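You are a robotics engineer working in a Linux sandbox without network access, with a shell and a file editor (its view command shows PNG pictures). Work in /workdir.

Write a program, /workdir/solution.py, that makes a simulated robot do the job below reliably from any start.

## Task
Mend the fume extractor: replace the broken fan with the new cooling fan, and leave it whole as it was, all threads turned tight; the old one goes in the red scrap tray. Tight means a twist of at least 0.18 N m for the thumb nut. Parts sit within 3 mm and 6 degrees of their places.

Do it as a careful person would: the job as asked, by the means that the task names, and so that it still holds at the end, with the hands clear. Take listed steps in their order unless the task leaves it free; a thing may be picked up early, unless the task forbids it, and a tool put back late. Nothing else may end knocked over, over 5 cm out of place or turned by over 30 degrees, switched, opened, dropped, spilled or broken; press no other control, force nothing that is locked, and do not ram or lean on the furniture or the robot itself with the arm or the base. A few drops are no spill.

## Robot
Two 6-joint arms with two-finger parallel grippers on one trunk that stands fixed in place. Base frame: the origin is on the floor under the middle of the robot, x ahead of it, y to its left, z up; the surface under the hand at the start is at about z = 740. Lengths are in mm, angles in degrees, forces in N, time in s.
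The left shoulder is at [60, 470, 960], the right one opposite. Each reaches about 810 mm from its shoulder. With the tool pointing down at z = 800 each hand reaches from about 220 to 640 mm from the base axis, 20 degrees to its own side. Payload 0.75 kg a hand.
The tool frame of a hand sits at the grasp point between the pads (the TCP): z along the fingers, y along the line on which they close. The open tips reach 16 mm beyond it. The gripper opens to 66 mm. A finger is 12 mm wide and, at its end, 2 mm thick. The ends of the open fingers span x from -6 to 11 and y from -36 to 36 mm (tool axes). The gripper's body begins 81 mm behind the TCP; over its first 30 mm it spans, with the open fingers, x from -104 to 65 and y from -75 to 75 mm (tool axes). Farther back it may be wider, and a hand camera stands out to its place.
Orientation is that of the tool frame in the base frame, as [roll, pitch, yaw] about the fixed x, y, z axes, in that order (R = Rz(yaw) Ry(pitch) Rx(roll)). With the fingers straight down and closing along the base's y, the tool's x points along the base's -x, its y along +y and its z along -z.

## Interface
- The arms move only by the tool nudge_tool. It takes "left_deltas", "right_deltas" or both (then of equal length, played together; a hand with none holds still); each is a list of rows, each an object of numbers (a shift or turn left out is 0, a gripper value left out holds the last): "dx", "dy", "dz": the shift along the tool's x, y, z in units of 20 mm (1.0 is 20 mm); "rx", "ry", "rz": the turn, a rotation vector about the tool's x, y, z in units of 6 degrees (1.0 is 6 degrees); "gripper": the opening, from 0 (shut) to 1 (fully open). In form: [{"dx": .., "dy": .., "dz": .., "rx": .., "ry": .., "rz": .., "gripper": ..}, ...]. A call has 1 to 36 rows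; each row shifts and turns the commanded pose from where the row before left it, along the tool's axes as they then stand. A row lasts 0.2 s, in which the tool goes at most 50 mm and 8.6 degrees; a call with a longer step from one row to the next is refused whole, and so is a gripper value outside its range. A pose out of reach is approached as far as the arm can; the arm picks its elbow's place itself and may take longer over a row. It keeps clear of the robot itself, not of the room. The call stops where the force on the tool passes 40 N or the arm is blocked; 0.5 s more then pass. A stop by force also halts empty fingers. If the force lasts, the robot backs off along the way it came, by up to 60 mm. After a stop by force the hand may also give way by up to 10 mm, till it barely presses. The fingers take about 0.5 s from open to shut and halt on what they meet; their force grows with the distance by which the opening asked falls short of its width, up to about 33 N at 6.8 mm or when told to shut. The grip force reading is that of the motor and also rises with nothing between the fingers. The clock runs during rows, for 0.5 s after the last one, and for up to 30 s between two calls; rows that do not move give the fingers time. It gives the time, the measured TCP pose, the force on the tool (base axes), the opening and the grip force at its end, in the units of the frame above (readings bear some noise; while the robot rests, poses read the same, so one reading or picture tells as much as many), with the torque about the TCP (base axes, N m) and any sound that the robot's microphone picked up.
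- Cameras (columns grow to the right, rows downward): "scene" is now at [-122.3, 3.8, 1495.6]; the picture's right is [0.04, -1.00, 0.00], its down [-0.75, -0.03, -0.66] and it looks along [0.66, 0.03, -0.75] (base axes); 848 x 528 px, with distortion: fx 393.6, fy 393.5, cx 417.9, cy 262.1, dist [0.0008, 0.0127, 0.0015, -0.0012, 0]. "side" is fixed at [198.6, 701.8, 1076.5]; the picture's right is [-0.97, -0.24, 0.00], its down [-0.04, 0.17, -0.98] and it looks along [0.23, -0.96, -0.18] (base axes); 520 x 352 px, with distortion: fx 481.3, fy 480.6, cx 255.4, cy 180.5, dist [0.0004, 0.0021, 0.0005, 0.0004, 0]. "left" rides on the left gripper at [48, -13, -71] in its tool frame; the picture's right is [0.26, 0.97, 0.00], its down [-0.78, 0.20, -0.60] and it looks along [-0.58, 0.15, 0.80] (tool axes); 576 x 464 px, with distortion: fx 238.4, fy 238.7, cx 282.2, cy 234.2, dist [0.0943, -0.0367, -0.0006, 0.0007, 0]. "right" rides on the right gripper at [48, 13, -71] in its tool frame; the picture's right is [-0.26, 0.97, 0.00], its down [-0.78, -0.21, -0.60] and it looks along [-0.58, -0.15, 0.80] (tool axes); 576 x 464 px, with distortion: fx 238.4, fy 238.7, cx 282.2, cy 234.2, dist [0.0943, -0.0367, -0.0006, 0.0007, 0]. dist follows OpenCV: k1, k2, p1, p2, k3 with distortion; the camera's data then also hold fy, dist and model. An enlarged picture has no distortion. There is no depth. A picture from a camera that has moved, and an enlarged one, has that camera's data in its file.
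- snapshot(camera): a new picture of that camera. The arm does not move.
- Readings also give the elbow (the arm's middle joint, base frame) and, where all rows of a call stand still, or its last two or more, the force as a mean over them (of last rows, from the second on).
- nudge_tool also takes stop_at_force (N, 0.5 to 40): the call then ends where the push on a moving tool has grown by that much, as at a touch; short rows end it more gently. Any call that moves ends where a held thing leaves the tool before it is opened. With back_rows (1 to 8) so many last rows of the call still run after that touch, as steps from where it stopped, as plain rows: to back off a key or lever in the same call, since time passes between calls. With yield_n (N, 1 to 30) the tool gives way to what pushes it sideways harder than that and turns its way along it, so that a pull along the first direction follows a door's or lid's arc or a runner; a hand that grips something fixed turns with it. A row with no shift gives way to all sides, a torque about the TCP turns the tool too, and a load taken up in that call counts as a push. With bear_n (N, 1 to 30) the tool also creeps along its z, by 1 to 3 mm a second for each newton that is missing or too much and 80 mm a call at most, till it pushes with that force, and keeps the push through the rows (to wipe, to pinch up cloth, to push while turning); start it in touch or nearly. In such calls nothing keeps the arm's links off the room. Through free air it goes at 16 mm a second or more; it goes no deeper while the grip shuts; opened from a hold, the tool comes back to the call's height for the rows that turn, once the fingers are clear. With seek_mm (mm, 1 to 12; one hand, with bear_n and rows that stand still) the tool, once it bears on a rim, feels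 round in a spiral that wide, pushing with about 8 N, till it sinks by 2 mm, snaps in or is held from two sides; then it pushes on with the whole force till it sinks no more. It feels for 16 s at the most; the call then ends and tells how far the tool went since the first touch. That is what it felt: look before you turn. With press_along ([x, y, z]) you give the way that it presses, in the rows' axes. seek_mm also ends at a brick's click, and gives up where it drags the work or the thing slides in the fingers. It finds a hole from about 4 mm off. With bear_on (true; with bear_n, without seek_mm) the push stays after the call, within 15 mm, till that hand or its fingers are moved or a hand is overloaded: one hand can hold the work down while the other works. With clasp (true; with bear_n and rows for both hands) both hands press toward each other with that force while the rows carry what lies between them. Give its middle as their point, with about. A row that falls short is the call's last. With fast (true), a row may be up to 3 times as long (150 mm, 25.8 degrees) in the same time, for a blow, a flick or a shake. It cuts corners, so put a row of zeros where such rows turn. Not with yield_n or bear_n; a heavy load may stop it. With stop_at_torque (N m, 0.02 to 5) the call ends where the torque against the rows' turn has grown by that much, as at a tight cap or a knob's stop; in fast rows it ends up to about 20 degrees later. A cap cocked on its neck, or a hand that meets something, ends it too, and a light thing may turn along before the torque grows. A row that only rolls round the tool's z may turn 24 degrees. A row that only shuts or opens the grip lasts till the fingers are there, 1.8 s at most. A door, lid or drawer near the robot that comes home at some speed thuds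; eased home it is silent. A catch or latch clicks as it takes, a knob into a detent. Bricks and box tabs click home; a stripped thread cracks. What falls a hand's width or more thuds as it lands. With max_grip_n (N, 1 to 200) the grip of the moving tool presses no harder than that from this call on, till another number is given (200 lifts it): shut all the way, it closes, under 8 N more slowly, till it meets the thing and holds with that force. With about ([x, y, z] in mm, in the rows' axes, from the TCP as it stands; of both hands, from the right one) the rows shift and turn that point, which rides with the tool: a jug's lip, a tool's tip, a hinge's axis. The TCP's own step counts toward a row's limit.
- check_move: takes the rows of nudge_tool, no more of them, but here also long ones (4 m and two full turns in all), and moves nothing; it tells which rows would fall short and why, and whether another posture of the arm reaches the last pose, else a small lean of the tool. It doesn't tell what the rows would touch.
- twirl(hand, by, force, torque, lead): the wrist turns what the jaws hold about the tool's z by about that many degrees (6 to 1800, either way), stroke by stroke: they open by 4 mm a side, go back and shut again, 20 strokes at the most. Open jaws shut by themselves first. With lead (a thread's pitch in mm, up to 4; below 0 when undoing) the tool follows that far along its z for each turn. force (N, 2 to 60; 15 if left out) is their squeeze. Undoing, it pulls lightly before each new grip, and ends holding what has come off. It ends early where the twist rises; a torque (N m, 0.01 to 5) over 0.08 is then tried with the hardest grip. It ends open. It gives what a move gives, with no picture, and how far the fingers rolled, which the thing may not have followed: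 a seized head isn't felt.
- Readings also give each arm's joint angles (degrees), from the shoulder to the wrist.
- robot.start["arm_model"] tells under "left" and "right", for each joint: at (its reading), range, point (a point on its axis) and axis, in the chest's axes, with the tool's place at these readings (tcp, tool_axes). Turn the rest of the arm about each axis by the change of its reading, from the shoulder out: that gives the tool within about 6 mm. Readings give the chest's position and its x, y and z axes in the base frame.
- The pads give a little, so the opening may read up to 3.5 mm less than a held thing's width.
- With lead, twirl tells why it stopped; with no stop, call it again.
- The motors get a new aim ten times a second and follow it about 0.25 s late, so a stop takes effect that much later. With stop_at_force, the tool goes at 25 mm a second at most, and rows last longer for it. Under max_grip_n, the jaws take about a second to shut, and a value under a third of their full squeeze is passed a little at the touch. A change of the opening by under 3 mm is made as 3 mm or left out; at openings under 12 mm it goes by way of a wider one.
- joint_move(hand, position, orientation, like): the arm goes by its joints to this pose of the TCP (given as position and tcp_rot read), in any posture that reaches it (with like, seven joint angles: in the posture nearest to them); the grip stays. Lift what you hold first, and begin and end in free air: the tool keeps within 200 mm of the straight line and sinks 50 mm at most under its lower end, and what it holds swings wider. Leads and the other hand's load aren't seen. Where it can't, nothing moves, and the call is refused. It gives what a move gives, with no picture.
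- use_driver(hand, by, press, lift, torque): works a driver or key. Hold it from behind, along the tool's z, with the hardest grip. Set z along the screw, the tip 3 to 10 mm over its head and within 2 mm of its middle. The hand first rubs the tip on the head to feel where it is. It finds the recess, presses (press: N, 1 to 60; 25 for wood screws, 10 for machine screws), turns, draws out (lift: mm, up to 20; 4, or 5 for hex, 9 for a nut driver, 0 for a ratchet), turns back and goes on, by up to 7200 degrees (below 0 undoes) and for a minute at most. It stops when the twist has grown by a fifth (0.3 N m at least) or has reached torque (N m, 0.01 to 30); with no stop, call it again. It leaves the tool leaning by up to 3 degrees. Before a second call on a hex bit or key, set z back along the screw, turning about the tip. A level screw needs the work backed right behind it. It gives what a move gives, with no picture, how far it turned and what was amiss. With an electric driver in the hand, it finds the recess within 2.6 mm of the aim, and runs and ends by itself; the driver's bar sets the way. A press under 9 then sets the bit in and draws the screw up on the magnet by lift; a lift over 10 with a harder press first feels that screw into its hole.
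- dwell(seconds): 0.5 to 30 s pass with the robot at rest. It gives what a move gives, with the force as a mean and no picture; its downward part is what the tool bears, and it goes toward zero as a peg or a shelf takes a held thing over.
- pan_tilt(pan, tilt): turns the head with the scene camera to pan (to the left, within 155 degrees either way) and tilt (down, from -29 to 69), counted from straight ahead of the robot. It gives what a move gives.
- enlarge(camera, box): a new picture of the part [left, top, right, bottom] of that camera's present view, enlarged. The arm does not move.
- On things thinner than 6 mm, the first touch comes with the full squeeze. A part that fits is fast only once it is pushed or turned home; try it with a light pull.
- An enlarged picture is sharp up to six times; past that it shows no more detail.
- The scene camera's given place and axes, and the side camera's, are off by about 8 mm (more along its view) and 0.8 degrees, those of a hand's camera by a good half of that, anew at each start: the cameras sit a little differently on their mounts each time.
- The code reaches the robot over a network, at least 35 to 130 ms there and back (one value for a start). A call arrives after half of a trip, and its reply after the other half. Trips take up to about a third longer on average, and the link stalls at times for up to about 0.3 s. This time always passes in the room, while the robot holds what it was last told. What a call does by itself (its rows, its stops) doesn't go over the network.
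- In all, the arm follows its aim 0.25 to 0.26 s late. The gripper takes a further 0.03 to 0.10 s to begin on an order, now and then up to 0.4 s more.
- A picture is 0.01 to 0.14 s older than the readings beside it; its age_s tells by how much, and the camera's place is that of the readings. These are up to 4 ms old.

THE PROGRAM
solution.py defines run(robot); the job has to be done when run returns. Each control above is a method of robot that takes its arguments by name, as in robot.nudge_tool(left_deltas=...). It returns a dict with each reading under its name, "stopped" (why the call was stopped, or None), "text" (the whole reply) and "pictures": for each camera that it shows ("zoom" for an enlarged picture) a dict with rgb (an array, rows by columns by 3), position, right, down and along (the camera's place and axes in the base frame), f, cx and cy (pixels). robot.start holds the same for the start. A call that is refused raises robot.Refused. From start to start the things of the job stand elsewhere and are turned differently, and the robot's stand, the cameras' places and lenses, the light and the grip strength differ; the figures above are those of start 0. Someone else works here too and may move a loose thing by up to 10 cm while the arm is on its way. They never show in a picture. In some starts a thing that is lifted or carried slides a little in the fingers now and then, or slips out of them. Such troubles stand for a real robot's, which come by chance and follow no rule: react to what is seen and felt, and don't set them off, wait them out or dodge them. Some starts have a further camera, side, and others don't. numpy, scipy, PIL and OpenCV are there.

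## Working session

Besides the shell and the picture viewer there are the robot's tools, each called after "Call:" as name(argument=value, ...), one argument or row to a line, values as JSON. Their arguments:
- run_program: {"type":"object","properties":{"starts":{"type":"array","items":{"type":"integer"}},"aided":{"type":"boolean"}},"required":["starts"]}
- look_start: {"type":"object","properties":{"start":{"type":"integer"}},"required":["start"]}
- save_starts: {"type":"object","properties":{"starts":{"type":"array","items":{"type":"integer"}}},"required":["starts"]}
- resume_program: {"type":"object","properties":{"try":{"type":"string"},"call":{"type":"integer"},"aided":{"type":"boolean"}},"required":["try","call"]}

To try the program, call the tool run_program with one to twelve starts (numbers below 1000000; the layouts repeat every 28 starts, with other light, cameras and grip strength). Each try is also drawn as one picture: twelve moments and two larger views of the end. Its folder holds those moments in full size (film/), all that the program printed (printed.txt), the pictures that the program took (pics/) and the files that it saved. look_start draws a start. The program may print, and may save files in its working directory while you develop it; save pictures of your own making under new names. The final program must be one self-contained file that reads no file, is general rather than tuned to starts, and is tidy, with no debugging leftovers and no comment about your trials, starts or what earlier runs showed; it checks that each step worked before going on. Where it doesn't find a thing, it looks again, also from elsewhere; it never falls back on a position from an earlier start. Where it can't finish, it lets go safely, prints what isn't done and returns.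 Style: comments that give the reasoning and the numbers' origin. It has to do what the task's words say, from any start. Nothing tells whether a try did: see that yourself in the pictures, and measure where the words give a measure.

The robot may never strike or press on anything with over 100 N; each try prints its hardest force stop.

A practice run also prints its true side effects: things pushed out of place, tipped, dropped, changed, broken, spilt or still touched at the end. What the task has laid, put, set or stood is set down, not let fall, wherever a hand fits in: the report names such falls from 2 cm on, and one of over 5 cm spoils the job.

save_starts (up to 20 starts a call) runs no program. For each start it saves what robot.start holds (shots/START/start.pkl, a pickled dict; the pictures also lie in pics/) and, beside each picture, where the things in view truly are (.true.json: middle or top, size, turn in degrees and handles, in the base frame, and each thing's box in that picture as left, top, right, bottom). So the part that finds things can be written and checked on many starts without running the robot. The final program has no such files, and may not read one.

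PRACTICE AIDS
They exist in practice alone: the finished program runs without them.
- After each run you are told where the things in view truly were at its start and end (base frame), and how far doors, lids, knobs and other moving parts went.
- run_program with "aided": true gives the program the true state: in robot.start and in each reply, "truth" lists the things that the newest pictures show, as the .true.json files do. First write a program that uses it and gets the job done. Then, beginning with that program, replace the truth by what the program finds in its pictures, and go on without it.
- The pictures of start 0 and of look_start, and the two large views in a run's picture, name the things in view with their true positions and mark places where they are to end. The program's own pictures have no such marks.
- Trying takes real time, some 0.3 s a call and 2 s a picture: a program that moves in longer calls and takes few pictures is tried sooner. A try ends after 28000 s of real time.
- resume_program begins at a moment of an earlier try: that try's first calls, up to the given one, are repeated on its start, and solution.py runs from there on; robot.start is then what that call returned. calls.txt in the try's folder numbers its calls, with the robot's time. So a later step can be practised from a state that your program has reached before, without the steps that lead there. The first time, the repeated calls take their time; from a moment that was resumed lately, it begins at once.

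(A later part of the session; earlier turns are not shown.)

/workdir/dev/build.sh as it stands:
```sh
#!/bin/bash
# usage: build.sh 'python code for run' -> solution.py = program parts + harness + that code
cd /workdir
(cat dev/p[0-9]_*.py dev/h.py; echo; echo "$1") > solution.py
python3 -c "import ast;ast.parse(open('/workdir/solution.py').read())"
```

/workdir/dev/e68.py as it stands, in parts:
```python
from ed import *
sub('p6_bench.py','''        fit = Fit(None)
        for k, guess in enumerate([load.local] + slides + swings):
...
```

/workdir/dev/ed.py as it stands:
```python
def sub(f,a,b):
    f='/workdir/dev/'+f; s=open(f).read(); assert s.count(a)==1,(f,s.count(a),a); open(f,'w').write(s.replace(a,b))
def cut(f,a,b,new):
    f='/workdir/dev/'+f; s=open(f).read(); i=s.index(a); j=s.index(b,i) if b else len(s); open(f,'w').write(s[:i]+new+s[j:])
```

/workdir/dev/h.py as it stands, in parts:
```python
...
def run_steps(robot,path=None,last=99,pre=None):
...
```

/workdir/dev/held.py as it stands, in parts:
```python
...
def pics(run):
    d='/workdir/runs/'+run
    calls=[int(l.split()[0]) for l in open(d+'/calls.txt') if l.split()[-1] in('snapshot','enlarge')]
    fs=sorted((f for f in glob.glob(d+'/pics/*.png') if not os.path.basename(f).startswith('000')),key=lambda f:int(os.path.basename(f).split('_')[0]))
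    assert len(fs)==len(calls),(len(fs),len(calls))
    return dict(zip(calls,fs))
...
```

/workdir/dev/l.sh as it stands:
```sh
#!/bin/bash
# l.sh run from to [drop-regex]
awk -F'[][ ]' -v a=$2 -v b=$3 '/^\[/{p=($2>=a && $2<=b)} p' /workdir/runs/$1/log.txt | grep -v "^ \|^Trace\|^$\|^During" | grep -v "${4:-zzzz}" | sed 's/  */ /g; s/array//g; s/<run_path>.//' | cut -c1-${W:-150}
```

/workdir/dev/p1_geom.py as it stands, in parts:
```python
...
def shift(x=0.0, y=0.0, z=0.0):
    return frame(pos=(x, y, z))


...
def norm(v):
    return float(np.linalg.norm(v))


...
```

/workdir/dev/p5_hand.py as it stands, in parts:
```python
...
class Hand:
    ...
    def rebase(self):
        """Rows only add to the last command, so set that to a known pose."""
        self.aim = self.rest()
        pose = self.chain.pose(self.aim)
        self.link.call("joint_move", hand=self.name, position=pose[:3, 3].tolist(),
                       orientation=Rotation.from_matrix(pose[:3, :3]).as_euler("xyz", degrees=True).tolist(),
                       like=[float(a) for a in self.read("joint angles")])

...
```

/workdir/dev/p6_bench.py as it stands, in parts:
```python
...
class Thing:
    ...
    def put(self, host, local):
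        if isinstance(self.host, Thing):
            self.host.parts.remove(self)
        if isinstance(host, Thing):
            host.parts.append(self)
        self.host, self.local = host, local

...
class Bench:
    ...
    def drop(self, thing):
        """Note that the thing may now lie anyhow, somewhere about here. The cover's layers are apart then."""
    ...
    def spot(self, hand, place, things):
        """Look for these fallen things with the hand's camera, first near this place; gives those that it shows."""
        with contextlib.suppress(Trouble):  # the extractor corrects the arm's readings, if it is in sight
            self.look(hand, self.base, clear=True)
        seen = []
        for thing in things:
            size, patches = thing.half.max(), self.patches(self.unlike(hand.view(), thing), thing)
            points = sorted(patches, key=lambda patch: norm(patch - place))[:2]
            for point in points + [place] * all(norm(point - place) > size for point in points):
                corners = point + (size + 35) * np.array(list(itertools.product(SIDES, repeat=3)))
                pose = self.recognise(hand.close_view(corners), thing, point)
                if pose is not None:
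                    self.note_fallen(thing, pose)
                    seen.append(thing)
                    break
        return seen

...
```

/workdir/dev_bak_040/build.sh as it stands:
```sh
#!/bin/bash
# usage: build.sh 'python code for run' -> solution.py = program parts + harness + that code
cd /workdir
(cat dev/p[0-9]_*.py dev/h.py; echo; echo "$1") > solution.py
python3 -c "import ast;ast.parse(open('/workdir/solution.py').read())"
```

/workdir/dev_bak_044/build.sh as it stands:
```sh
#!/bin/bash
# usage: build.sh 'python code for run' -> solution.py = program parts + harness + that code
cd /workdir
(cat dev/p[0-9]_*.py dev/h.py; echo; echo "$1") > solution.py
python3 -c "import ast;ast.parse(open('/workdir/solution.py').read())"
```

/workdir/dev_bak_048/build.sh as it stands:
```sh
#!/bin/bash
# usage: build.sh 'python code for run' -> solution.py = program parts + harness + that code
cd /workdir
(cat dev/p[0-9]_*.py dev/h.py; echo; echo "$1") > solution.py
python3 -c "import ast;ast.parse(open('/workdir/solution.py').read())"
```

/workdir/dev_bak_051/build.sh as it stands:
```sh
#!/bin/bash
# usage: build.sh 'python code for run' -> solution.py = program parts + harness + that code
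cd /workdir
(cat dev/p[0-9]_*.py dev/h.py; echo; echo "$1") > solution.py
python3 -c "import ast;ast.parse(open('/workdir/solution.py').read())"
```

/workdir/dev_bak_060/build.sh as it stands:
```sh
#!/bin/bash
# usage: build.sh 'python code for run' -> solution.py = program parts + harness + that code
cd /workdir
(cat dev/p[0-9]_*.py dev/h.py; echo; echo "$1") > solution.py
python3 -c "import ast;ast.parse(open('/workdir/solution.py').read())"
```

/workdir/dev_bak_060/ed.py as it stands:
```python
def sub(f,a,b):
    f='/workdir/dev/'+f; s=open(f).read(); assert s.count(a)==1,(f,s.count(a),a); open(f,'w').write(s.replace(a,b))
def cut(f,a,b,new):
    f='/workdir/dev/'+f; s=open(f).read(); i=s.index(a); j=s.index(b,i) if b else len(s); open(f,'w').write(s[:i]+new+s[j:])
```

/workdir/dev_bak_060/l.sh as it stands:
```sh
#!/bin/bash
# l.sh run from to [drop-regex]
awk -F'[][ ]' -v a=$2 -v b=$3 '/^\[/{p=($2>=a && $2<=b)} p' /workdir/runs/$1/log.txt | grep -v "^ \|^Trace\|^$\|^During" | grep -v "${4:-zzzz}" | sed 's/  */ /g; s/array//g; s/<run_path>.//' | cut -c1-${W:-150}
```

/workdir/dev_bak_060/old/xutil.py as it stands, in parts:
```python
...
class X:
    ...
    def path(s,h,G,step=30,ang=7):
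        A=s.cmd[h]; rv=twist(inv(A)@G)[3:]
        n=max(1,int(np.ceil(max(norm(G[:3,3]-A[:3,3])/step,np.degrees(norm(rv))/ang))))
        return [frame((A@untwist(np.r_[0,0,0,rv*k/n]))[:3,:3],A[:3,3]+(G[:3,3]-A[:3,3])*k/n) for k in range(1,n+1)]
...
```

```bash
cd /workdir/dev; W=200 ./l.sh 071_start312 70 160 | grep -v "err " | cut -c1-200 | head -130; ls ../runs/071_start312/pics | grep png | sed -n 20,75p | tr '\n' ' '
```

```text
[70 134] r 2 [388. -83.9 861. ] F [-1.2 -0.4 -0.5] Tz -0.01 gap 38.1 
[71 141] r 29 [0, 38] [388. -83.3 861.3] F [ 2.2 3.3 -0.1] Tz 0.04 gap 37.7 
[72 141] fit look extractor 0.93 236 [ 0.2 0.1 0.2 0.1 -0.2 0.1]
[72 141] T nut[390,-90,848]/-63/0
[72 141] fit measure thumb nut 0.94 62 [ 0.3 -0.2 0.8 -0.1 -0. 0. ]
[72 141] LIFT 5.3 [ 0.1 -0.3]
[73 142] r 2 [388.3 -83.7 861.3] F [1.9 2.3 0.1] Tz -0.01 gap 37.7 
[74 149] r 29 [0, 38] [388.1 -83.8 861.8] F [-0.5 -0.4 -1.1] Tz -0.02 gap 38.1 
[75 149] fit look extractor 0.93 236 [-0. -0.4 -0.1 -0.4 -0. -0.2]
[75 149] T nut[390,-90,848]/-139/0
[75 149] fit measure thumb nut 0.94 62 [-0.2 0.3 -0.1 -0.3 -0.8 -0.2]
[75 149] LIFT 5.7 [ 0.2 -0.1]
[76 154] r 15 [14] [388.5 -83.8 862. ] F [ 1.6 1.6 -0.6] Tz -0.02 gap 25.2 grip 13 
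[77 155] r 4 [389.6 -83.2 869.2] F [ 0.9 1. -4.6] Tz 0.01 gap 25.2 grip 13 
[78 155] fit find_load thumb nut 0.95 63 [ 1.1 -0.1 -0.2 0.3 1.2 -0. ]
[78 155] load [-1.1 -0.1 21.2] tilt 1
[78 155] fit look extractor 0.94 458 [ 2.3 0.6 0.3 0.1 -1. 0.1]
[78 155] T nut[391,-90,855]/161/1
[78 155] lift right
[79 157] r 4 [390.6 -81.9 879. ] F [ 0.5 0.5 -4.1] Tz 0.01 gap 25.2 grip 13 
[79 157] choose cover ('right', 'lean 0', [([408.6, -16. , 788. , 86.9]), ([ 512.6, -177.9, 748. , -87.4])])
[79 157] choose cover ('right', 'lean 0', [([408.6, -16. , 788. , 86.9]), ([ 512.6, -177.9, 748. , -87.4])])
[79 157] choose thumb nut ('right', 'lean 1', [([ 290.1, -128. , 748. , 32.6])])
[79 157] set_down right
[80 164] r 27 [ 297.5 -119.7 899.8] F [ 0.5 -0.2 0. ] Tz 0.01 gap 13.3 ['heard: thud', 'stopped in row 21 (right hand): the held thing left the tool']
[81 165] Traceback (most recent call last):
Trouble: the right hand was stopped: stopped in row 21 (right hand): the held thing left the tool; the commanded pose is now the measured one
[81 165] stand_back
[82 166] r 2 [38] [ 297.5 -119.5 900. ] F [-0.4 -1.2 -2.2] Tz 0.03 gap 38.1 
[83 169] r 10 [ 289.2 -429. 979.5] F [3.8 0.4 0.7] Tz 0.01 gap 38.1 
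[84 170] retrieve
[85 172] r 10 [66] [ 281. -151.1 960.9] F [-2.6 -3.3 -0.2] Tz 0.0 gap 65.9 
[86 172] fit look extractor 0.87 629 [ 2.2 -3.5 1.5 -0.4 -0.3 0.1]
[86 172] T nut[200,-108,747]/146/180
[88 172] RECO thumb nut [ 271.3 -110.8 757.8] False [(48, 0.89, 91, 846), (44, 0.8, 90, 767), (38, 0.57, 105, 798)]
[89 172] RECO thumb nut [262.4 -91.2 757.8] False [(50, 0.86, 90, 846), (43, 0.65, 96, 802), (34, 0.46, 70, 750)]
[90 172] RECO thumb nut [ 316.1 -116. 736. ] False [(30, 0.54, 95, 849), (21, 0.29, 91, 859), (19, 0.26, 85, 832)]
[91 181] r 11 [66] [ 355.6 -203.9 960.9] F [-3.8 -1.7 -0.1] Tz 0.0 gap 65.9 
[92 181] fit look extractor 0.90 326 [ 0.3 2.3 -0.5 0.8 -0. -0.1]
[94 181] RECO thumb nut [ 275.5 -114.6 757.8] False [(48, 0.87, 109, 836), (46, 0.87, 111, 840), (40, 0.54, 91, 739)]
[95 181] RECO thumb nut [274.4 -90.7 757.8] False [(50, 0.86, 111, 839), (46, 0.88, 107, 825), (31, 0.72, 116, 806)]
[96 181] RECO thumb nut [ 316.1 -116. 736. ] False [(29, 0.56, 68, 834), (19, 0.26, 148, 890), (18, 0.24, 41, 875)]
[97 195] r 36 [66] [ 211.2 -106.2 958.4] F [-1. -3.7 0.5] Tz 0.02 gap 65.9 
[98 196] r 3 [ 204.1 -100.2 958.6] F [-1.2 -3.5 0.4] Tz 0.01 gap 65.9 
[99 196] fit look extractor 0.92 189 [ 0.4 -3.4 2. -0.3 0.4 0. ]
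[101 196] RECO thumb nut [ 267.1 -107. 757.8] False [(50, 0.91, 105, 899), (42, 0.57, 54, 742), (35, 0.8, 78, 801)]
[102 196] RECO thumb nut [266.1 -83. 757.8] False [(52, 0.93, 69, 827), (47, 0.84, 70, 832), (35, 0.47, 97, 856)]
[103 196] RECO thumb nut [ 316.1 -116. 736. ] False [(50, 0.89, 106, 841), (30, 0.55, 108, 841), (20, 0.36, 82, 815)]
[104 206] r 16 [ 291.4 -427. 979.3] F [ 4.8 0.9 -0.3] Tz 0.03 gap 65.9 
[107 211] r 17 [66] [ 581.7 -258.3 959.8] F [-11.7 -5.4 -2.9] Tz -0.03 gap 65.9 
[108 211] fit look extractor 0.00 0 [0. 0. 0. 0. 0. 0.]
[110 211] RECO thumb nut [ 636.2 -210.3 757.8] False [(28, 0.42, 122, 830), (24, 0.32, 57, 811), (22, 0.33, 126, 789)]
[111 211] RECO thumb nut [ 619.9 -203. 757.8] False [(35, 0.73, 100, 855), (29, 0.4, 67, 792), (24, 0.35, 123, 831)]
[112 211] RECO thumb nut [ 660.9 -225.2 757.8] False [(19, 0.26, 128, 824), (15, 0.22, 145, 836), (15, 0.21, 61, 840)]
[113 219] r 11 [66] [ 608. -344.4 960.6] F [-1.1 -1.2 0.1] Tz 0.01 gap 65.9 
[114 219] fit look extractor 0.00 0 [0. 0. 0. 0. 0. 0.]
[116 219] RECO thumb nut [ 623.3 -190.9 757.8] False [(36, 0.67, 90, 812), (24, 0.51, 89, 777), (19, 0.28, 140, 758)]
[117 219] RECO thumb nut [ 622.4 -170.9 757.8] False [(39, 0.74, 94, 825), (28, 0.51, 95, 853), (23, 0.31, 164, 762)]
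[118 219] RECO thumb nut [ 660.9 -225.2 757.8] False [(14, 0.2, 88, 783), (10, 0.14, 92, 782), (9, 0.13, 159, 880)]
[119 230] r 20 [66] [ 543.6 -181.6 958.3] F [-8.6 -4.8 -2.6] Tz -0.01 gap 65.9 
[120 230] fit look extractor 0.00 0 [0. 0. 0. 0. 0. 0.]
[122 230] RECO thumb nut [ 636.8 -222.3 757.8] False [(47, 0.82, 68, 884), (23, 0.34, 96, 735), (19, 0.44, 121, 745)]
[123 230] RECO thumb nut [ 621.2 -231. 757.8] False [(26, 0.41, 79, 786), (24, 0.32, 83, 819), (18, 0.42, 118, 764)]
[124 230] RECO thumb nut [ 660.9 -225.2 757.8] False [(34, 0.6, 67, 880), (25, 0.38, 115, 776), (22, 0.33, 96, 800)]
[125 239] r 18 [66] [290.5 -90.5 960.4] F [4.4 6.3 0.6] Tz 0.02 gap 65.9 
[126 239] fit look extractor 0.85 597 [ 1.7 0.9 0.5 -0.3 -0.4 -0.1]
[128 239] RECO thumb nut [268.2 -42.9 757.8] False [(50, 0.91, 87, 849), (39, 0.53, 71, 770), (35, 0.8, 97, 820)]
[129 239] RECO thumb nut [269.1 -62.9 757.8] False [(48, 0.87, 90, 847), (40, 0.87, 93, 841), (36, 0.84, 96, 823)]
[130 246] r 11 [66] [ 370.2 -129.1 960. ] F [-5.6 -5.1 -1.6] Tz -0.02 gap 65.9 
[131 246] fit look extractor 0.87 354 [-0.1 1.9 -0.6 0.4 0.1 -0.1]
[133 246] RECO thumb nut [272.4 -46.7 757.8] False [(47, 0.85, 63, 822), (39, 0.53, 98, 758), (34, 0.83, 119, 814)]
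[134 246] RECO thumb nut [273.3 -66.7 757.8] False [(50, 0.88, 114, 830), (36, 0.49, 56, 768), (28, 0.57, 115, 834)]
[135 246] RECO thumb nut [260.6 -51.2 757.8] False [(46, 0.84, 117, 824), (41, 0.8, 113, 822), (37, 0.5, 47, 749)]
[136 260] r 36 [66] [206.7 -57.6 960.4] F [0.3 0.3 0.3] Tz 0.02 gap 65.9 
[137 261] r 2 [203.1 -56.6 962. ] F [-2. -5. -1.5] Tz -0.02 gap 65.9 
[138 261] fit look extractor 0.90 478 [ 0.1 -2.3 2.7 -0.1 -0.1 0.1]
[140 261] RECO thumb nut [264.4 -47.1 757.8] False [(53, 0.93, 73, 829), (51, 0.91, 69, 828), (37, 0.5, 88, 741)]
[141 261] RECO thumb nut [266.1 -83. 757.8] False [(51, 0.88, 72, 834), (49, 0.89, 110, 838), (39, 0.53, 95, 849)]
[142 268] r 14 [66] [ 562.3 -211. 962.7] F [-6.8 -3.9 -1.8] Tz 0.01 gap 65.9 
[143 268] fit look extractor 0.87 13 [ 2.5 -0.6 -1. 2.3 0.8 1.2]
[145 268] RECO thumb nut [ 637.1 -142.2 757.8] False [(47, 0.85, 112, 887), (28, 0.38, 132, 750), (23, 0.34, 86, 758)]
[146 268] RECO thumb nut [ 636.2 -122.2 757.8] False [(28, 0.39, 62, 759), (25, 0.46, 66, 813), (20, 0.3, 89, 751)]
[147 268] RECO thumb nut [ 653.8 -157.4 757.8] False [(46, 0.85, 108, 889), (33, 0.46, 124, 744), (29, 0.4, 146, 760)]
[148 277] r 11 [66] [ 591.7 -286.8 972.4] F [-0.9 -0.5 -0.8] Tz -0.03 gap 65.9 
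[149 277] fit look extractor 1.00 20 [-2.2 -1.7 -1.6 -0.3 0.9 0.5]
[151 277] RECO thumb nut [ 627.7 -198.7 757.8] False [(42, 0.76, 83, 832), (22, 0.34, 128, 761), (20, 0.31, 127, 771)]
[152 277] RECO thumb nut [ 611.3 -191.4 757.8] False [(41, 0.76, 97, 834), (22, 0.5, 96, 811), (18, 0.33, 84, 765)]
[153 277] RECO thumb nut [ 653.8 -157.4 757.8] False [(19, 0.26, 94, 869), (18, 0.27, 83, 776), (18, 0.27, 75, 868)]
[154 287] r 20 [66] [ 514.1 -136.6 965.5] F [-1.6 -1.6 1.5] Tz -0.02 gap 65.9 
[155 287] fit look extractor 0.87 13 [-0.7 1. 0.9 -0.6 -0.6 0.7]
[157 287] RECO thumb nut [ 642.2 -166. 757.8] False [(28, 0.52, 67, 859), (24, 0.56, 125, 743), (20, 0.41, 61, 846)]
[158 287] RECO thumb nut [ 625.9 -158.7 757.8] False [(48, 0.87, 65, 893), (23, 0.45, 58, 769), (21, 0.39, 59, 781)]
[159 287] RECO thumb nut [ 653.8 -157.4 757.8] False [(31, 0.44, 128, 792), (27, 0.38, 127, 764), (22, 0.4, 118, 851)]
[159 287] Traceback (most recent call last):
Trouble: the fallen thumb nut was not found
[159 287] stand_back
[160 297] r 19 [ 293.6 -427.9 980.7] F [4.9 1.1 0.3] Tz 0.0 gap 65.9 
056_right.png 061_right.png 064_right.png 069_right.png 074_right.png 079_right.png 084_right.png 088_right.png 092_right.png 095_right.png 104_right.png 105_right.png 106_zoom.png 107_zoom.png 109_zoom.png 111_right.png 112_right.png 113_zoom.png 114_zoom.png 115_zoom.png 120_right.png 121_right.png 122_zoom.png 123_zoom.png 124_zoom.png 128_zoom.png 130_right.png 131_right.png 132_zoom.png 133_zoom.png 134_zoom.png 137_right.png 138_right.png 139_zoom.png 140_zoom.png 141_zoom.png 143_right.png 144_right.png 145_zoom.png 146_zoom.png 148_zoom.png 150_right.png 151_right.png 152_zoom.png 153_zoom.png 156_right.png 157_right.png 158_zoom.png 159_zoom.png 160_zoom.png 164_right.png 165_right.png 166_zoom.png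 167_zoom.png 169_right.png 170_right.png 
```

View /workdir/runs/071_start312/film.png

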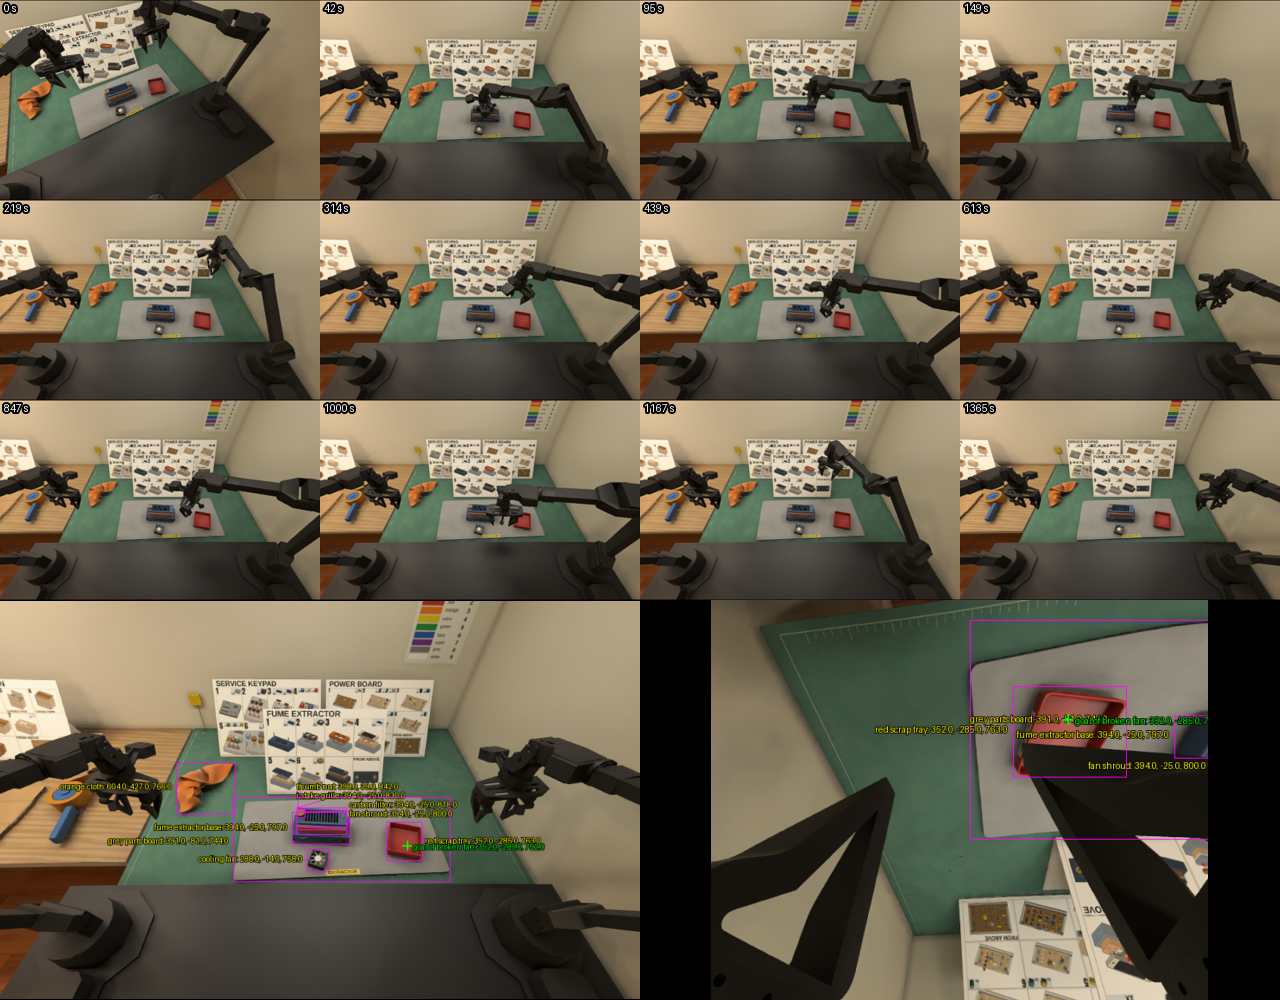

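View /workdir/runs/071_start312/pics/105_right.png

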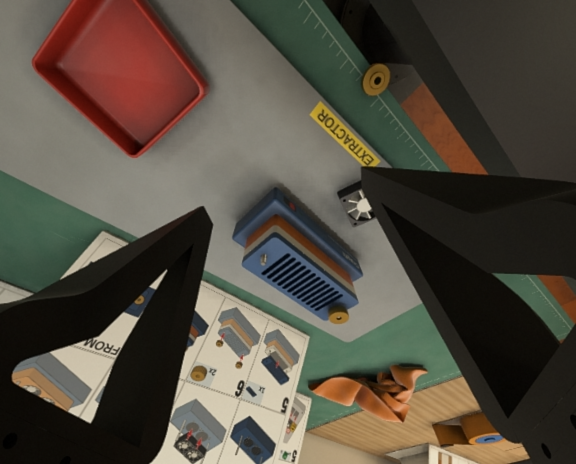

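```bash
cd /workdir/dev; cat x3.txt; echo; cat slips.py | head -30; grep -h "has slipped" -c ../runs/0{61,62,64,67,68,70,71}_*/printed.txt | awk '{s+=$1; n++} END{print s,n}'
```

```text
def run(robot):
    g=np.random.default_rng(int(abs(robot.start['left_position'][0])*10+abs(robot.start['right_position'][1])*1000+np.asarray(robot.start['pictures']['scene']['rgb']).sum()%1000))
    for k,n in ((2,35),(3,35),(4,45),(6,35),(7,55),(8,60),(9,45),(10,45)):
        if g.random()<(0.3 if k in (4,8) else 0.5): SAB[k]=int(g.integers(2,n))
    print(SAB); run_steps(robot)

import glob,re,os,sys,collections
first=int(sys.argv[1]) if len(sys.argv)>1 else 30
tot=collections.Counter()
for d in sorted(glob.glob('/workdir/runs/*_start*')):
    n=int(os.path.basename(d)[:3])
    if n<first: continue
    if os.path.exists(d+'/log.txt'):
        L=open(d+'/log.txt').read()
        if 'SABOTAGE' in L: continue
        step=None; ev=[]; steps=0
        for l in L.split('\n'):
            m=re.search(r'STEP (\d+)',l)
            if m: step=int(m.group(1)); steps+=1
            if l.startswith('[') and 'left the tool' in l: ev.append('s%d@%s'%(step,l[1:].split()[0]))
            if l.startswith('Trouble') and ('apart' in l or 'sit in' in l): ev.append('s%d:%s'%(step,l[13:25]))
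        if steps>=9: tot[n]+=1
    else:
        P=open(d+'/printed.txt').read(); ev=re.findall('left the tool|come apart|sit in the',P); tot[n]+=1
    if ev: print(os.path.basename(d),ev)
print(tot)
14 84
```

```bash
cd /workdir/dev; python3 slips.py 55; python3 - <<'E'
from lib import *
from held import *
run='071_start312'
P=pics(run)
print([ (c,os.path.basename(f)) for c,f in P.items() if 84<=c<=103])
E
```

```text
058_start204 ['s8@214']
058_start205 ['s3@128']
058_start207 ['s3@139']
058_start214 ['s2@65', 's2@81']
059_start204 ['s8@214']
061_start240 ['s3@92']
062_start241 ['s2@73']
062_start248 ['s9@279', 's9@343']
062_start249 ['s3@153']
064_start257 ['s10@399', 's10@448']
064_start259 ['s2@82']
064_start260 ['s2@75']
067_start281 ['s3@125']
067_start285 ['s9@272', 's9@295']
068_start291 ['s8@212']
071_start303 ['s2@75']
071_start312 ['s2@80']
071_start319 ['s9@257']
Counter({61: 12, 62: 12, 64: 12, 67: 12, 68: 12, 70: 12, 71: 11, 58: 8, 57: 4, 69: 1})
[(86, '104_right.png'), (87, '105_right.png'), (88, '106_zoom.png'), (89, '107_zoom.png'), (90, '109_zoom.png'), (92, '111_right.png'), (93, '112_right.png'), (94, '113_zoom.png'), (95, '114_zoom.png'), (96, '115_zoom.png'), (99, '120_right.png'), (100, '121_right.png'), (101, '122_zoom.png'), (102, '123_zoom.png'), (103, '124_zoom.png')]
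```

```bash
cd /workdir/dev; cat > e70.py <<'E'
from ed import sub
sub('p6_bench.py','''            points = sorted(patches, key=lambda patch: norm(patch - place))[:2]
''','''            nearest = sorted(patches, key=lambda patch: norm(patch - place))[:2]
            points = [patch for k, patch in enumerate(patches) if k < 2 or any(patch is other for other in nearest)]
''')
E
python3 e70.py; grep CK ../runs/071_start312/log.txt; ./build.sh "def run(robot): run_steps(robot,'071_start312/ck2.pk',3)"
```

```text
[22 29] CK 1@22
[36 53] CK 2@36
```

```bash
cd /workdir/dev; cat > x6.txt <<'E'
def pre(job):
    n=job.bench.nuts[-1]; n.put(None,shift(316,-116,870)); job.bench.drop(n)
    for h in job.bench.hands: h.rebase()
def run(robot): run_steps(robot,'071_start312/ck2.pk',3,pre)
E
./build.sh "$(cat x6.txt)"; sed -n 80,86p ../runs/071_start312/calls.txt
```

```text
80 164.3 s nudge_tool
81 165.0 s joint_move
82 166.4 s nudge_tool
83 169.0 s nudge_tool
84 169.7 s joint_move
85 172.3 s nudge_tool
86 172.3 s snapshot
```

Call:
resume_program(
  try="071_start312",
  call=83,
  aided=true,
)

```text
start 312: the program ran to its end; ended at 647 s after 242 calls; force stops 0; side effects: none; picture: runs/072_start312/film.png
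truly, at the start (base frame, mm): fume extractor base middle [387.0, -53.0, 797.0], turned -92.0 degrees; cooling fan middle [288.0, -14.0, 758.0], turned 161.0 degrees; fan shroud middle [387.0, -53.0, 800.0], turned -92.0 degrees; carbon filter middle [387.0, -53.0, 818.0], turned -92.0 degrees; intake grille middle [387.0, -53.0, 830.0], turned -92.0 degrees; thumb nut middle [389.0, 12.0, 842.0], turned -92.0 degrees; thumb nut middle [385.0, -118.0, 842.0], turned -92.0 degrees; red scrap tray top [352.0, -285.0, 752.0], turned -13.0 degrees; red scrap tray middle [352.0, -285.0, 763.0], turned -13.0 degrees; grey parts board middle [391.0, -81.0, 744.0], turned -88.0 degrees; fume extractor leaflet middle [665.0, -40.0, 873.0], turned -90.0 degrees
truly, at the end (base frame, mm): fume extractor base middle [394.0, -25.0, 797.0], turned -94.0 degrees; cooling fan middle [288.0, -14.0, 758.0], turned 161.0 degrees; fan shroud middle [394.0, -25.0, 800.0], turned -94.0 degrees; carbon filter middle [394.0, -25.0, 818.0], turned -94.0 degrees; intake grille middle [394.0, -25.0, 830.0], turned -94.0 degrees; thumb nut middle [398.0, 39.0, 842.0], turned -94.0 degrees; thumb nut middle [273.0, -135.0, 755.0], turned 24.0 degrees; red scrap tray top [352.0, -285.0, 752.0], turned -13.0 degrees; red scrap tray middle [352.0, -285.0, 763.0], turned -13.0 degrees; orange cloth middle [604.0, 427.0, 766.0], its own corners [[490.0, 469.0, 741.0], [630.0, 443.0, 741.0], [746.0, 349.0, 741.0], [548.0, 468.0, 800.0]], 19% lying open; grey parts board middle [391.0, -81.0, 744.0], turned -88.0 degrees
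(38) Try 1 failed, since pre.
(74) Try 2 failed, since the thumb nut is not where it was.
(86) Try 3 failed, since the thumb nut is not where it was.
(98) Try 4 failed, since the thumb nut is not where it was.
(117) Try 5 failed, since the fingers did not get down beside the thumb nut.
(135) Try 6 failed, since the fingers did not get down beside the thumb nut.
(154) Try 7 failed, since the fingers did not get down beside the thumb nut.
(208) Try 8 failed, since the fingers did not get down beside the thumb nut.
(250) Try 9 failed, since the fingers did not get down beside the thumb nut.
(276) Try 10 failed, since the fingers did not get down beside the thumb nut.
FAILED 2 take off the first nut 276 Trouble('10 tries failed')
extractor[411 -16 748  88] scrap[ 367 -278  748  166] cover[411 -16 788  88] new[301  -7 748  71] thumb[ 292 -130  761  -26] thumb[413  49 835  88]
```

```bash
cd /workdir/dev; W=190 ./l.sh 072_start312 38 160 "err \|stand_back\|retrieve\|Traceback" | cut -c1-190 | head -190
```

```text
Trouble: pre
[39 173] r 10 [66] [ 281.8 -147.2 961.1] F [-2.8 -4.4 -1.9] Tz 0.02 gap 65.9 
[40 173] fit look extractor 0.87 629 [-1.5 1.8 0.3 -0.2 -0.1 -1.9]
[40 173] T base[394,-25,797]/-94/0 fan[288,-14,758]/161/0 shroud[394,-25,800]/-94/0 filter[394,-25,818]/-94/0 grille[394,-25,830]/-94/0 nut[398,39,842]/-94/0 nut[200,-108,747]/146/180 tray[3
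[42 173] fit facing thumb nut 0.88 60 [-2. 1. -4.4 5.1 10.1 0. ]
[42 173] RECO thumb nut [ 219. -105.2 757.8] [ 218.6 -102.4 744.6 90.5 178.1] [(64, 0.91, 10, 733), (62, 0.91, 178, 752), (61, 0.87, 10, 733)]
[43 178] r 10 [ 286.6 -423.3 978. ] F [ 4. 1.4 -0.8] Tz 0.02 gap 65.9 
[45 179] choose thumb nut ('right', 'lean -0', [([ 218.8, -102.4, 751.6, -177.5])])
[45 179] choose cover ('right', 'lean 0', [([411.1, -15.6, 788. , 88.2]), ([ 512.6, -177.9, 748. , 92.6])])
[45 179] choose thumb nut ('right', 'lean -36', [([ 218.8, -102.4, 751.6, -177.5]), ([ 284.1, -124.9, 762.6, 152.6])])
[45 179] grasp right thumb nut
[46 188] r 26 [38] [ 203. -102.5 893.8] F [-3. -4.6 -0.4] Tz -0.07 gap 38.1 
[47 190] r 7 [ 201.9 -103. 806.9] F [1.2 1.5 1. ] Tz 0.1 gap 38.1 
[48 190] fit look thumb nut 0.92 68 [ 2.3 0.7 -2.7 -1.1 -2.2 0. ]
[49 192] r 5 [ 200.1 -101.4 776.7] F [0.9 1.4 2. ] Tz 0.02 gap 38.1 
[50 192] fit look thumb nut 0.91 67 [-0.1 -0.2 0.1 -0.1 0.6 -0. ]
[51 193] r 2 [ 197.9 -104.4 774.9] F [1. 0.6 1. ] Tz -0.01 gap 38.1 
[52 193] fit look thumb nut 0.95 70 [0.4 0.3 0.2 0. 0.1 0. ]
[53 194] r 2 [ 200.1 -100.6 776.3] F [-1.1 -2.2 0. ] Tz 0.07 gap 38.1 
[54 194] fit look thumb nut 0.95 70 [-0.3 -0.2 0. 0.5 -0.1 0. ]
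[55 195] r 2 [ 201.2 -101.6 776.6] F [ 0.4 0.1 -2.6] Tz -0.04 gap 38.1 
[56 196] r 5 [199.6 -99.7 756.2] F [-2. -4.2 2.8] Tz 0.08 gap 38.1 
[57 198] r 2 [14] [200.2 -99. 757.1] F [-1. -1.7 0.2] Tz -0.03 gap 24.4 grip 33 
[57 198] lift right
[58 202] r 18 [200.3 -98.6 824.6] F [ 0.3 0.6 -4.1] Tz -0.1 gap 24.4 grip 33 
[59 202] fit find_load thumb nut 0.93 50 [ 0.1 3.5 -0.5 -0.2 -0.5 -0. ]
[59 202] load [ 0.2 -0.1 7.3] tilt 36
[59 202] T nut[199,-103,815]/148/180
[59 202] set_down right
[60 206] r 18 [ 254.6 -119.5 900.1] F [ 1.3 7.3 -2.2] Tz -0.13 gap 24.4 grip 33 q6 -51.7 
[61 208] r 7 [ 252.4 -120.6 824.1] F [-0.1 0.6 1.6] Tz -0.11 gap 24.4 grip 33 
[62 210] r 5 [ 253.9 -117.4 822.6] F [-0.5 -5. 4.3] Tz 0.14 gap 24.4 grip 33 q6 -43.5 
[62 210] release right thumb nut
[63 211] r 2 [38] [ 251.7 -120.8 823.1] F [ 0.2 0.6 -3.6] Tz 0.11 gap 38.5 
[64 213] r 6 [ 248.3 -121. 862.7] F [ 0.8 0.3 -4.1] Tz 0.09 gap 38.5 
[65 217] r 18 [66] [ 275.4 -161.7 967.2] F [4.4 6.7 0. ] Tz 0.02 gap 65.9 
[66 217] fit look extractor 0.88 633 [ 0.6 -2.4 0.3 -0.3 -0.1 -0. ]
[66 217] T nut[217,-119,747]/-98/180
[68 217] fit facing thumb nut 0.78 52 [ 0.7 2.3 -4.9 10.4 -3.9 -0. ]
[68 217] RECO thumb nut [ 235.5 -116.4 757.8] [ 236.6 -113.8 745.6 -0.1 179.6] [(54, 0.77, 11, 734), (54, 0.77, 11, 733), (51, 0.76, 179, 752)]
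[69 222] r 9 [ 284. -425.1 983.5] F [5.1 1.8 0.8] Tz 0.0 gap 65.9 
[71 223] choose thumb nut ('right', 'lean -0', [([ 236.6, -113.8, 752.6, 161.9])])
[71 223] choose cover ('right', 'lean 0', [([411.1, -15.6, 788. , 88.2]), ([ 512.6, -177.9, 748. , 92.6])])
[71 223] choose thumb nut ('left', 'lean -36', [([ 236.6, -113.8, 752.6, 161.9]), ([ 284.1, -124.9, 762.6, -27.4])])
[71 223] grasp left thumb nut
[72 231] l 22 [38] [ 214.7 -129.5 900.1] F [-1.3 11.1 0.1] Tz -0.07 gap 38.1 
[73 233] l 7 [ 211.2 -130.4 824. ] F [-0.1 -0.3 2.3] Tz 0.02 gap 38.1 
[74 233] fit look thumb nut 0.00 0 [ 0. 0. 0. 0. -0. 0.]
Trouble: the thumb nut is not where it was
[75 239] l 26 [296.3 409.6 986.6] F [ 2.9 -0.6 -0.3] Tz -0.01 gap 38.1 
[77 243] r 10 [66] [ 281.3 -146.8 959.8] F [-3.2 -5. -1.9] Tz -0.03 gap 65.9 
[78 243] fit look extractor 0.88 627 [ 0.2 0.1 -0. -0. -0. -0. ]
[80 243] fit facing thumb nut 0.75 51 [-0.8 1. -2.8 10.1 7.3 2.7]
[80 243] RECO thumb nut [ 235.5 -116.4 757.8] [ 235.9 -113.4 743.9 59.5 178.8] [(53, 0.77, 3, 723), (51, 0.73, 9, 732), (50, 0.71, 11, 733)]
[81 248] r 10 [ 286.3 -423. 976. ] F [4.5 1.6 0.6] Tz -0.02 gap 65.9 
[83 249] choose thumb nut ('right', 'lean -0', [([ 236. , -113.6, 750.9, 150.5])])
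[83 249] choose cover ('right', 'lean 0', [([411.1, -15.6, 788. , 88.2]), ([ 512.6, -177.9, 748. , 92.6])])
[83 249] choose thumb nut ('left', 'lean -36', [([ 236. , -113.6, 750.9, 150.5]), ([ 284.1, -124.9, 762.6, -27.4])])
[83 249] grasp left thumb nut
[84 257] l 20 [38] [ 208.6 -129.7 899.2] F [-0.3 8.9 0.8] Tz 0.1 gap 38.1 
[85 259] l 7 [ 210.5 -128.4 827.2] F [-0.6 -0.8 3. ] Tz 0.11 gap 38.1 
[86 259] fit look thumb nut 0.07 5 [-4.4 2.4 -4.1 0.1 0.3 0. ]
Trouble: the thumb nut is not where it was
[87 265] l 25 [293.8 410. 991.9] F [ 3.9 -0.5 -0.2] Tz -0.03 gap 38.1 
[89 268] r 10 [66] [ 283.7 -149.8 956.1] F [-2.3 -5.1 -1.1] Tz -0.01 gap 65.9 
[90 268] fit look extractor 0.86 620 [ 0.2 -0.2 -0.4 0. -0. -0. ]
[92 268] RECO thumb nut [ 239.7 -120.3 757.8] [ 236.1 -113.9 745.1 150.2 179.2] [(52, 0.74, 11, 734), (51, 0.75, 179, 752), (51, 0.73, 10, 732)]
[93 273] r 10 [ 285.3 -425.9 972.1] F [ 4.5 2.2 -0.2] Tz 0.01 gap 65.9 
[95 274] choose thumb nut ('right', 'lean -0', [([ 236. , -114. , 752.1, -154.8])])
[95 274] choose cover ('right', 'lean 0', [([411.2, -15.6, 788. , 88.2]), ([ 512.6, -177.9, 748. , 92.6])])
[95 274] choose thumb nut ('right', 'lean -40', [([ 236. , -114. , 752.1, -154.8]), ([ 286.5, -122.3, 762.6, -57.4])])
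[95 274] grasp right thumb nut
[96 282] r 22 [38] [ 205.4 -110. 899.7] F [-0.4 -4.7 0.7] Tz -0.12 gap 38.1 
[97 283] r 7 [ 203.6 -111.5 836.1] F [-0.2 1.7 3.1] Tz -0.1 gap 38.1 
[98 283] fit look thumb nut 0.00 0 [ 0. 0. 0. 0. -0. 0.]
Trouble: the thumb nut is not where it was
[99 289] r 24 [ 282.1 -425.4 996.4] F [ 1.1 0.5 -3.5] Tz -0.01 gap 38.1 
[101 292] r 10 [66] [ 280.1 -150.9 957.5] F [-3.2 -4. -1.5] Tz -0.01 gap 65.9 
[102 292] fit look extractor 0.87 623 [-0. 0.2 -0.1 0. -0. 0. ]
[104 292] fit facing thumb nut 0.76 51 [ -0.6 -1. -2.5 -10.5 7.3 2.2]
[104 292] RECO thumb nut [ 239.7 -120.3 757.8] [ 235.5 -114.3 744.3 175. 178.9] [(57, 0.83, 4, 724), (51, 0.75, 178, 751), (51, 0.73, 10, 733)]
[105 298] r 10 [ 284.5 -426.9 973.9] F [ 4.8 1.5 -0.2] Tz 0.01 gap 65.9 
[107 298] choose thumb nut ('right', 'lean -0', [([ 235.5, -114.4, 751.3, -142. ])])
[107 298] choose cover ('right', 'lean 0', [([411.2, -15.6, 788. , 88.2]), ([ 512.6, -177.9, 748. , 92.6])])
[107 298] choose thumb nut None
[107 298] choose cover ('right', 'lean 0', [([411.2, -15.6, 788. , 88.2]), ([ 512.6, -177.9, 748. , 92.6])])
[107 298] choose thumb nut ('right', 'lean -0', [([ 235.5, -114.4, 751.3, -142. ]), ([ 290.1, -128. , 762. , -27.4])])
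[107 298] grasp right thumb nut
[108 324] r 12 [38] [ 214.8 -111.5 897.5] F [-2.5 -4.9 -0.7] Tz 0.02 gap 38.1 
[109 326] r 7 [ 215.5 -115.7 807.7] F [-0.1 1.2 2.5] Tz -0.01 gap 38.1 
[110 326] fit look thumb nut 0.87 60 [-2.2 0.1 -1.1 2.2 -0.7 -0. ]
[111 328] r 5 [ 219.5 -109.8 775.8] F [-1.3 -3.8 1.1] Tz -0.07 gap 38.1 
[112 329] r 2 [ 218.1 -109.1 775.7] F [-1.3 -1.7 1.2] Tz 0.03 gap 38.1 
[113 329] fit look thumb nut 0.86 60 [ 0.7 0.7 -2. -0.6 2.1 2.4]
[114 330] r 2 [ 217.7 -110.4 779. ] F [-1.6 -2.7 -1.7] Tz 0.01 gap 38.1 
[115 330] fit look thumb nut 0.96 67 [-0.3 -0.1 0.6 0.9 -0.7 2.4]
[116 332] r 5 [ 217.6 -111.4 766.4] F [-0.8 0. 1.4] Tz -0.05 gap 38.1 
[117 332] r 2 [ 217.4 -111.5 766.3] F [ 0.3 -0.7 1.4] Tz -0.06 gap 38.1 
Trouble: the fingers did not get down beside the thumb nut
[118 336] r 16 [ 285.1 -426.9 981.7] F [ 1. 0.1 -2.8] Tz -0.01 gap 38.1 
[120 340] r 10 [66] [ 284.6 -152.2 959.7] F [-2.9 -4.3 -0.1] Tz -0.03 gap 65.9 
[121 340] fit look extractor 0.87 627 [-1.7 1.2 -2.1 0. 0.1 0.1]
[123 340] fit facing thumb nut 0.79 54 [ 1.8 -1. -4.3 -5.2 -10.1 -1.1]
[123 340] RECO thumb nut [ 239.7 -120.3 757.8] [ 235.9 -113.7 744.7 -90.5 179.2] [(57, 0.81, 10, 733), (54, 0.79, 179, 753), (54, 0.77, 10, 733)]
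[124 345] r 10 [ 285. -425.5 971.9] F [3.6 0.9 0.2] Tz -0.02 gap 65.9 
[126 346] choose thumb nut ('right', 'lean -0', [([ 236. , -113.8, 751.7, -139.4])])
[126 346] choose cover ('right', 'lean 0', [([411.1, -15.6, 788. , 88.2]), ([ 512.6, -177.9, 748. , 92.6])])
[126 346] choose thumb nut None
[126 346] choose cover ('right', 'lean 0', [([411.1, -15.6, 788. , 88.2]), ([ 512.6, -177.9, 748. , 92.6])])
[126 346] choose thumb nut ('right', 'lean -0', [([ 236. , -113.8, 751.7, -139.4]), ([ 290.1, -128. , 762. , -27.4])])
[126 346] grasp right thumb nut
[127 371] r 11 [38] [ 218.5 -113.1 902.6] F [-2.3 -4.7 0.2] Tz 0.01 gap 38.1 
[128 374] r 8 [ 215.9 -113.2 809.6] F [0.9 0.8 2.7] Tz 0.03 gap 38.1 
[129 374] fit look thumb nut 0.83 57 [-1.4 0.2 -0.8 1.8 -0.7 -0.2]
[130 375] r 6 [ 217.3 -111.1 775.5] F [ 0. -0.1 3.1] Tz -0.03 gap 38.1 
[131 375] fit look thumb nut 0.74 52 [-0.1 0.4 -1.1 -0.5 0.5 1.5]
[132 377] r 2 [ 216.2 -110.4 774.7] F [-0.8 -1.1 2.2] Tz -0.04 gap 38.1 
[133 377] fit look thumb nut 0.66 46 [ 0.3 -0.1 -0.4 -0.4 0.2 -0. ]
[134 378] r 4 [ 216.3 -110.8 764.7] F [-1.5 -3.9 1.8] Tz -0.03 gap 38.1 
[135 379] r 2 [ 216.3 -110.1 764.6] F [-0.6 -1. 1.4] Tz -0.01 gap 38.1 
Trouble: the fingers did not get down beside the thumb nut
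[136 383] r 16 [ 280.6 -424.8 979.1] F [ 0. 0.1 -4.5] Tz -0.01 gap 38.1 
[138 386] r 10 [66] [ 283.8 -150.1 959.1] F [-2.6 -4.2 -2.2] Tz 0.0 gap 65.9 
[139 386] fit look extractor 0.87 625 [-1. 0.5 -1.2 0.1 0.1 -0.1]
[141 386] fit facing thumb nut 0.78 53 [ 0.6 1.6 -3.6 11.3 -3.5 1.3]
[141 386] RECO thumb nut [ 235.5 -116.4 757.8] [ 235.9 -113.5 743.9 1.5 178.7] [(55, 0.79, 10, 733), (54, 0.77, 9, 732), (52, 0.76, 179, 751)]
[142 392] r 10 [ 282.5 -422.7 976.7] F [ 4.3 1.7 -0.2] Tz 0.02 gap 65.9 
[144 392] choose thumb nut ('right', 'lean -0', [([ 236. , -113.6, 750.9, -145.6])])
[144 392] choose cover ('right', 'lean 0', [([411.1, -15.6, 788. , 88.2]), ([ 512.6, -177.9, 748. , 92.6])])
[144 392] choose thumb nut None
[144 392] choose cover ('right', 'lean 0', [([411.1, -15.6, 788. , 88.2]), ([ 512.6, -177.9, 748. , 92.6])])
[144 392] choose thumb nut ('right', 'lean -0', [([ 236. , -113.6, 750.9, -145.6]), ([ 290.1, -128. , 762. , -27.4])])
[144 392] grasp right thumb nut
[145 419] r 12 [38] [ 217.6 -111.8 896.3] F [-2.6 -4.3 0.2] Tz -0.01 gap 38.1 
[146 421] r 7 [ 216.5 -112. 809.2] F [0.2 1. 2.4] Tz 0.01 gap 38.1 
[147 421] fit look thumb nut 0.88 60 [-1.5 -0.4 -1.5 2.7 -0.4 1.2]
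[148 423] r 5 [ 218.4 -108.2 778.2] F [-1.8 -3.6 1.8] Tz -0.02 gap 38.1 
[149 424] r 2 [ 216.5 -109. 778.1] F [-1.4 -3. 1.4] Tz 0.06 gap 38.1 
[150 424] fit look thumb nut 0.74 52 [ 0.5 0.4 -1.3 -0.4 0.4 0.3]
[151 425] r 2 [ 217. -109.3 778.1] F [-0.3 -0.7 0.9] Tz -0.04 gap 38.1 
[152 425] fit look thumb nut 0.77 54 [-0.1 -0.1 0.2 0.3 0. -0. ]
[153 426] r 5 [ 217.2 -109.2 767.5] F [0.6 1.5 2.3] Tz 0.02 gap 38.1 
[154 427] r 2 [ 217.2 -109.4 767.3] F [-0.4 1. 0.7] Tz -0.01 gap 38.1 
Trouble: the fingers did not get down beside the thumb nut
[155 432] r 18 [ 284. -422.2 983.5] F [ 0.8 0.9 -3. ] Tz -0.01 gap 38.1 
[157 435] r 10 [66] [ 284.1 -148.6 959.3] F [-2.7 -4.3 -1.7] Tz 0.06 gap 65.9 
[158 435] fit look extractor 0.87 624 [-0.3 0.4 -1.3 0.1 0.1 -0. ]
[160 435] RECO thumb nut [ 235.5 -116.4 757.8] [ 235.8 -113.5 744.1 179.9 178.7] [(54, 0.77, 9, 731), (53, 0.76, 10, 732), (52, 0.74, 10, 733)]
```

```bash
cd /workdir/dev; python3 - <<'E'
from held import *
P=pics('071_start312')
ims=[cv2.imread(P[c]) for c in (87,93,100,138)]+[cv2.imread('/workdir/runs/071_start312/pics/010_scene.png')]
import glob
print(sorted(glob.glob('/workdir/runs/071_start312/pics/*scene.png')))
E
ls ../runs/071_start312/pics | head -12; cat mont.py
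```

```text
['/workdir/runs/071_start312/pics/000_scene.png', '/workdir/runs/071_start312/pics/009_scene.png']
000_left.json
000_left.png
000_right.json
000_right.png
000_scene.json
000_scene.png
000_side.json
000_side.png
009_scene.json
009_scene.png
010_zoom.json
010_zoom.png
import sys,pickle,cv2,numpy as np,os
def load(f):
    if f.endswith('.pkl'): return pickle.load(open(f,'rb'))['pic']['rgb'][:,:,::-1].copy()
    return cv2.imread(f)
def mont(ims,cols=3,w=576,names=None,out='/workdir/pics/a.png'):
    o=[]
    for i,im in enumerate(ims):
        s=w/im.shape[1]; im=cv2.resize(im,None,fx=s,fy=s,interpolation=cv2.INTER_AREA if s<1 else cv2.INTER_CUBIC)
        if names: cv2.putText(im,names[i],(4,16),0,0.55,(0,255,255),1)
        o.append(im)
    h=max(i.shape[0] for i in o)
    o=[np.pad(i,((0,h-i.shape[0]),(0,max(0,w-i.shape[1])),(0,0)))[:,:w] for i in o]
    while len(o)%cols: o.append(o[0]*0)
    cv2.imwrite(out,np.vstack([np.hstack(o[r:r+cols]) for r in range(0,len(o),cols)]))
if __name__=='__main__':
    cols=int(sys.argv[1]); w=int(sys.argv[2]); fs=sys.argv[3:]
    mont([load(f) for f in fs],cols,w,[os.path.basename(f) for f in fs])[ WARN:0@0.102] global loadsave.cpp:275 findDecoder imread_('/workdir/runs/071_start312/pics/010_scene.png'): can't open/read file: check file path/integrity
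```

```bash
cd /workdir/dev; R=../runs/071_start312/pics; python3 mont.py 2 760 $R/009_scene.png $R/000_side.png $R/112_right.png $R/121_right.png
```

```text
(no output)
```

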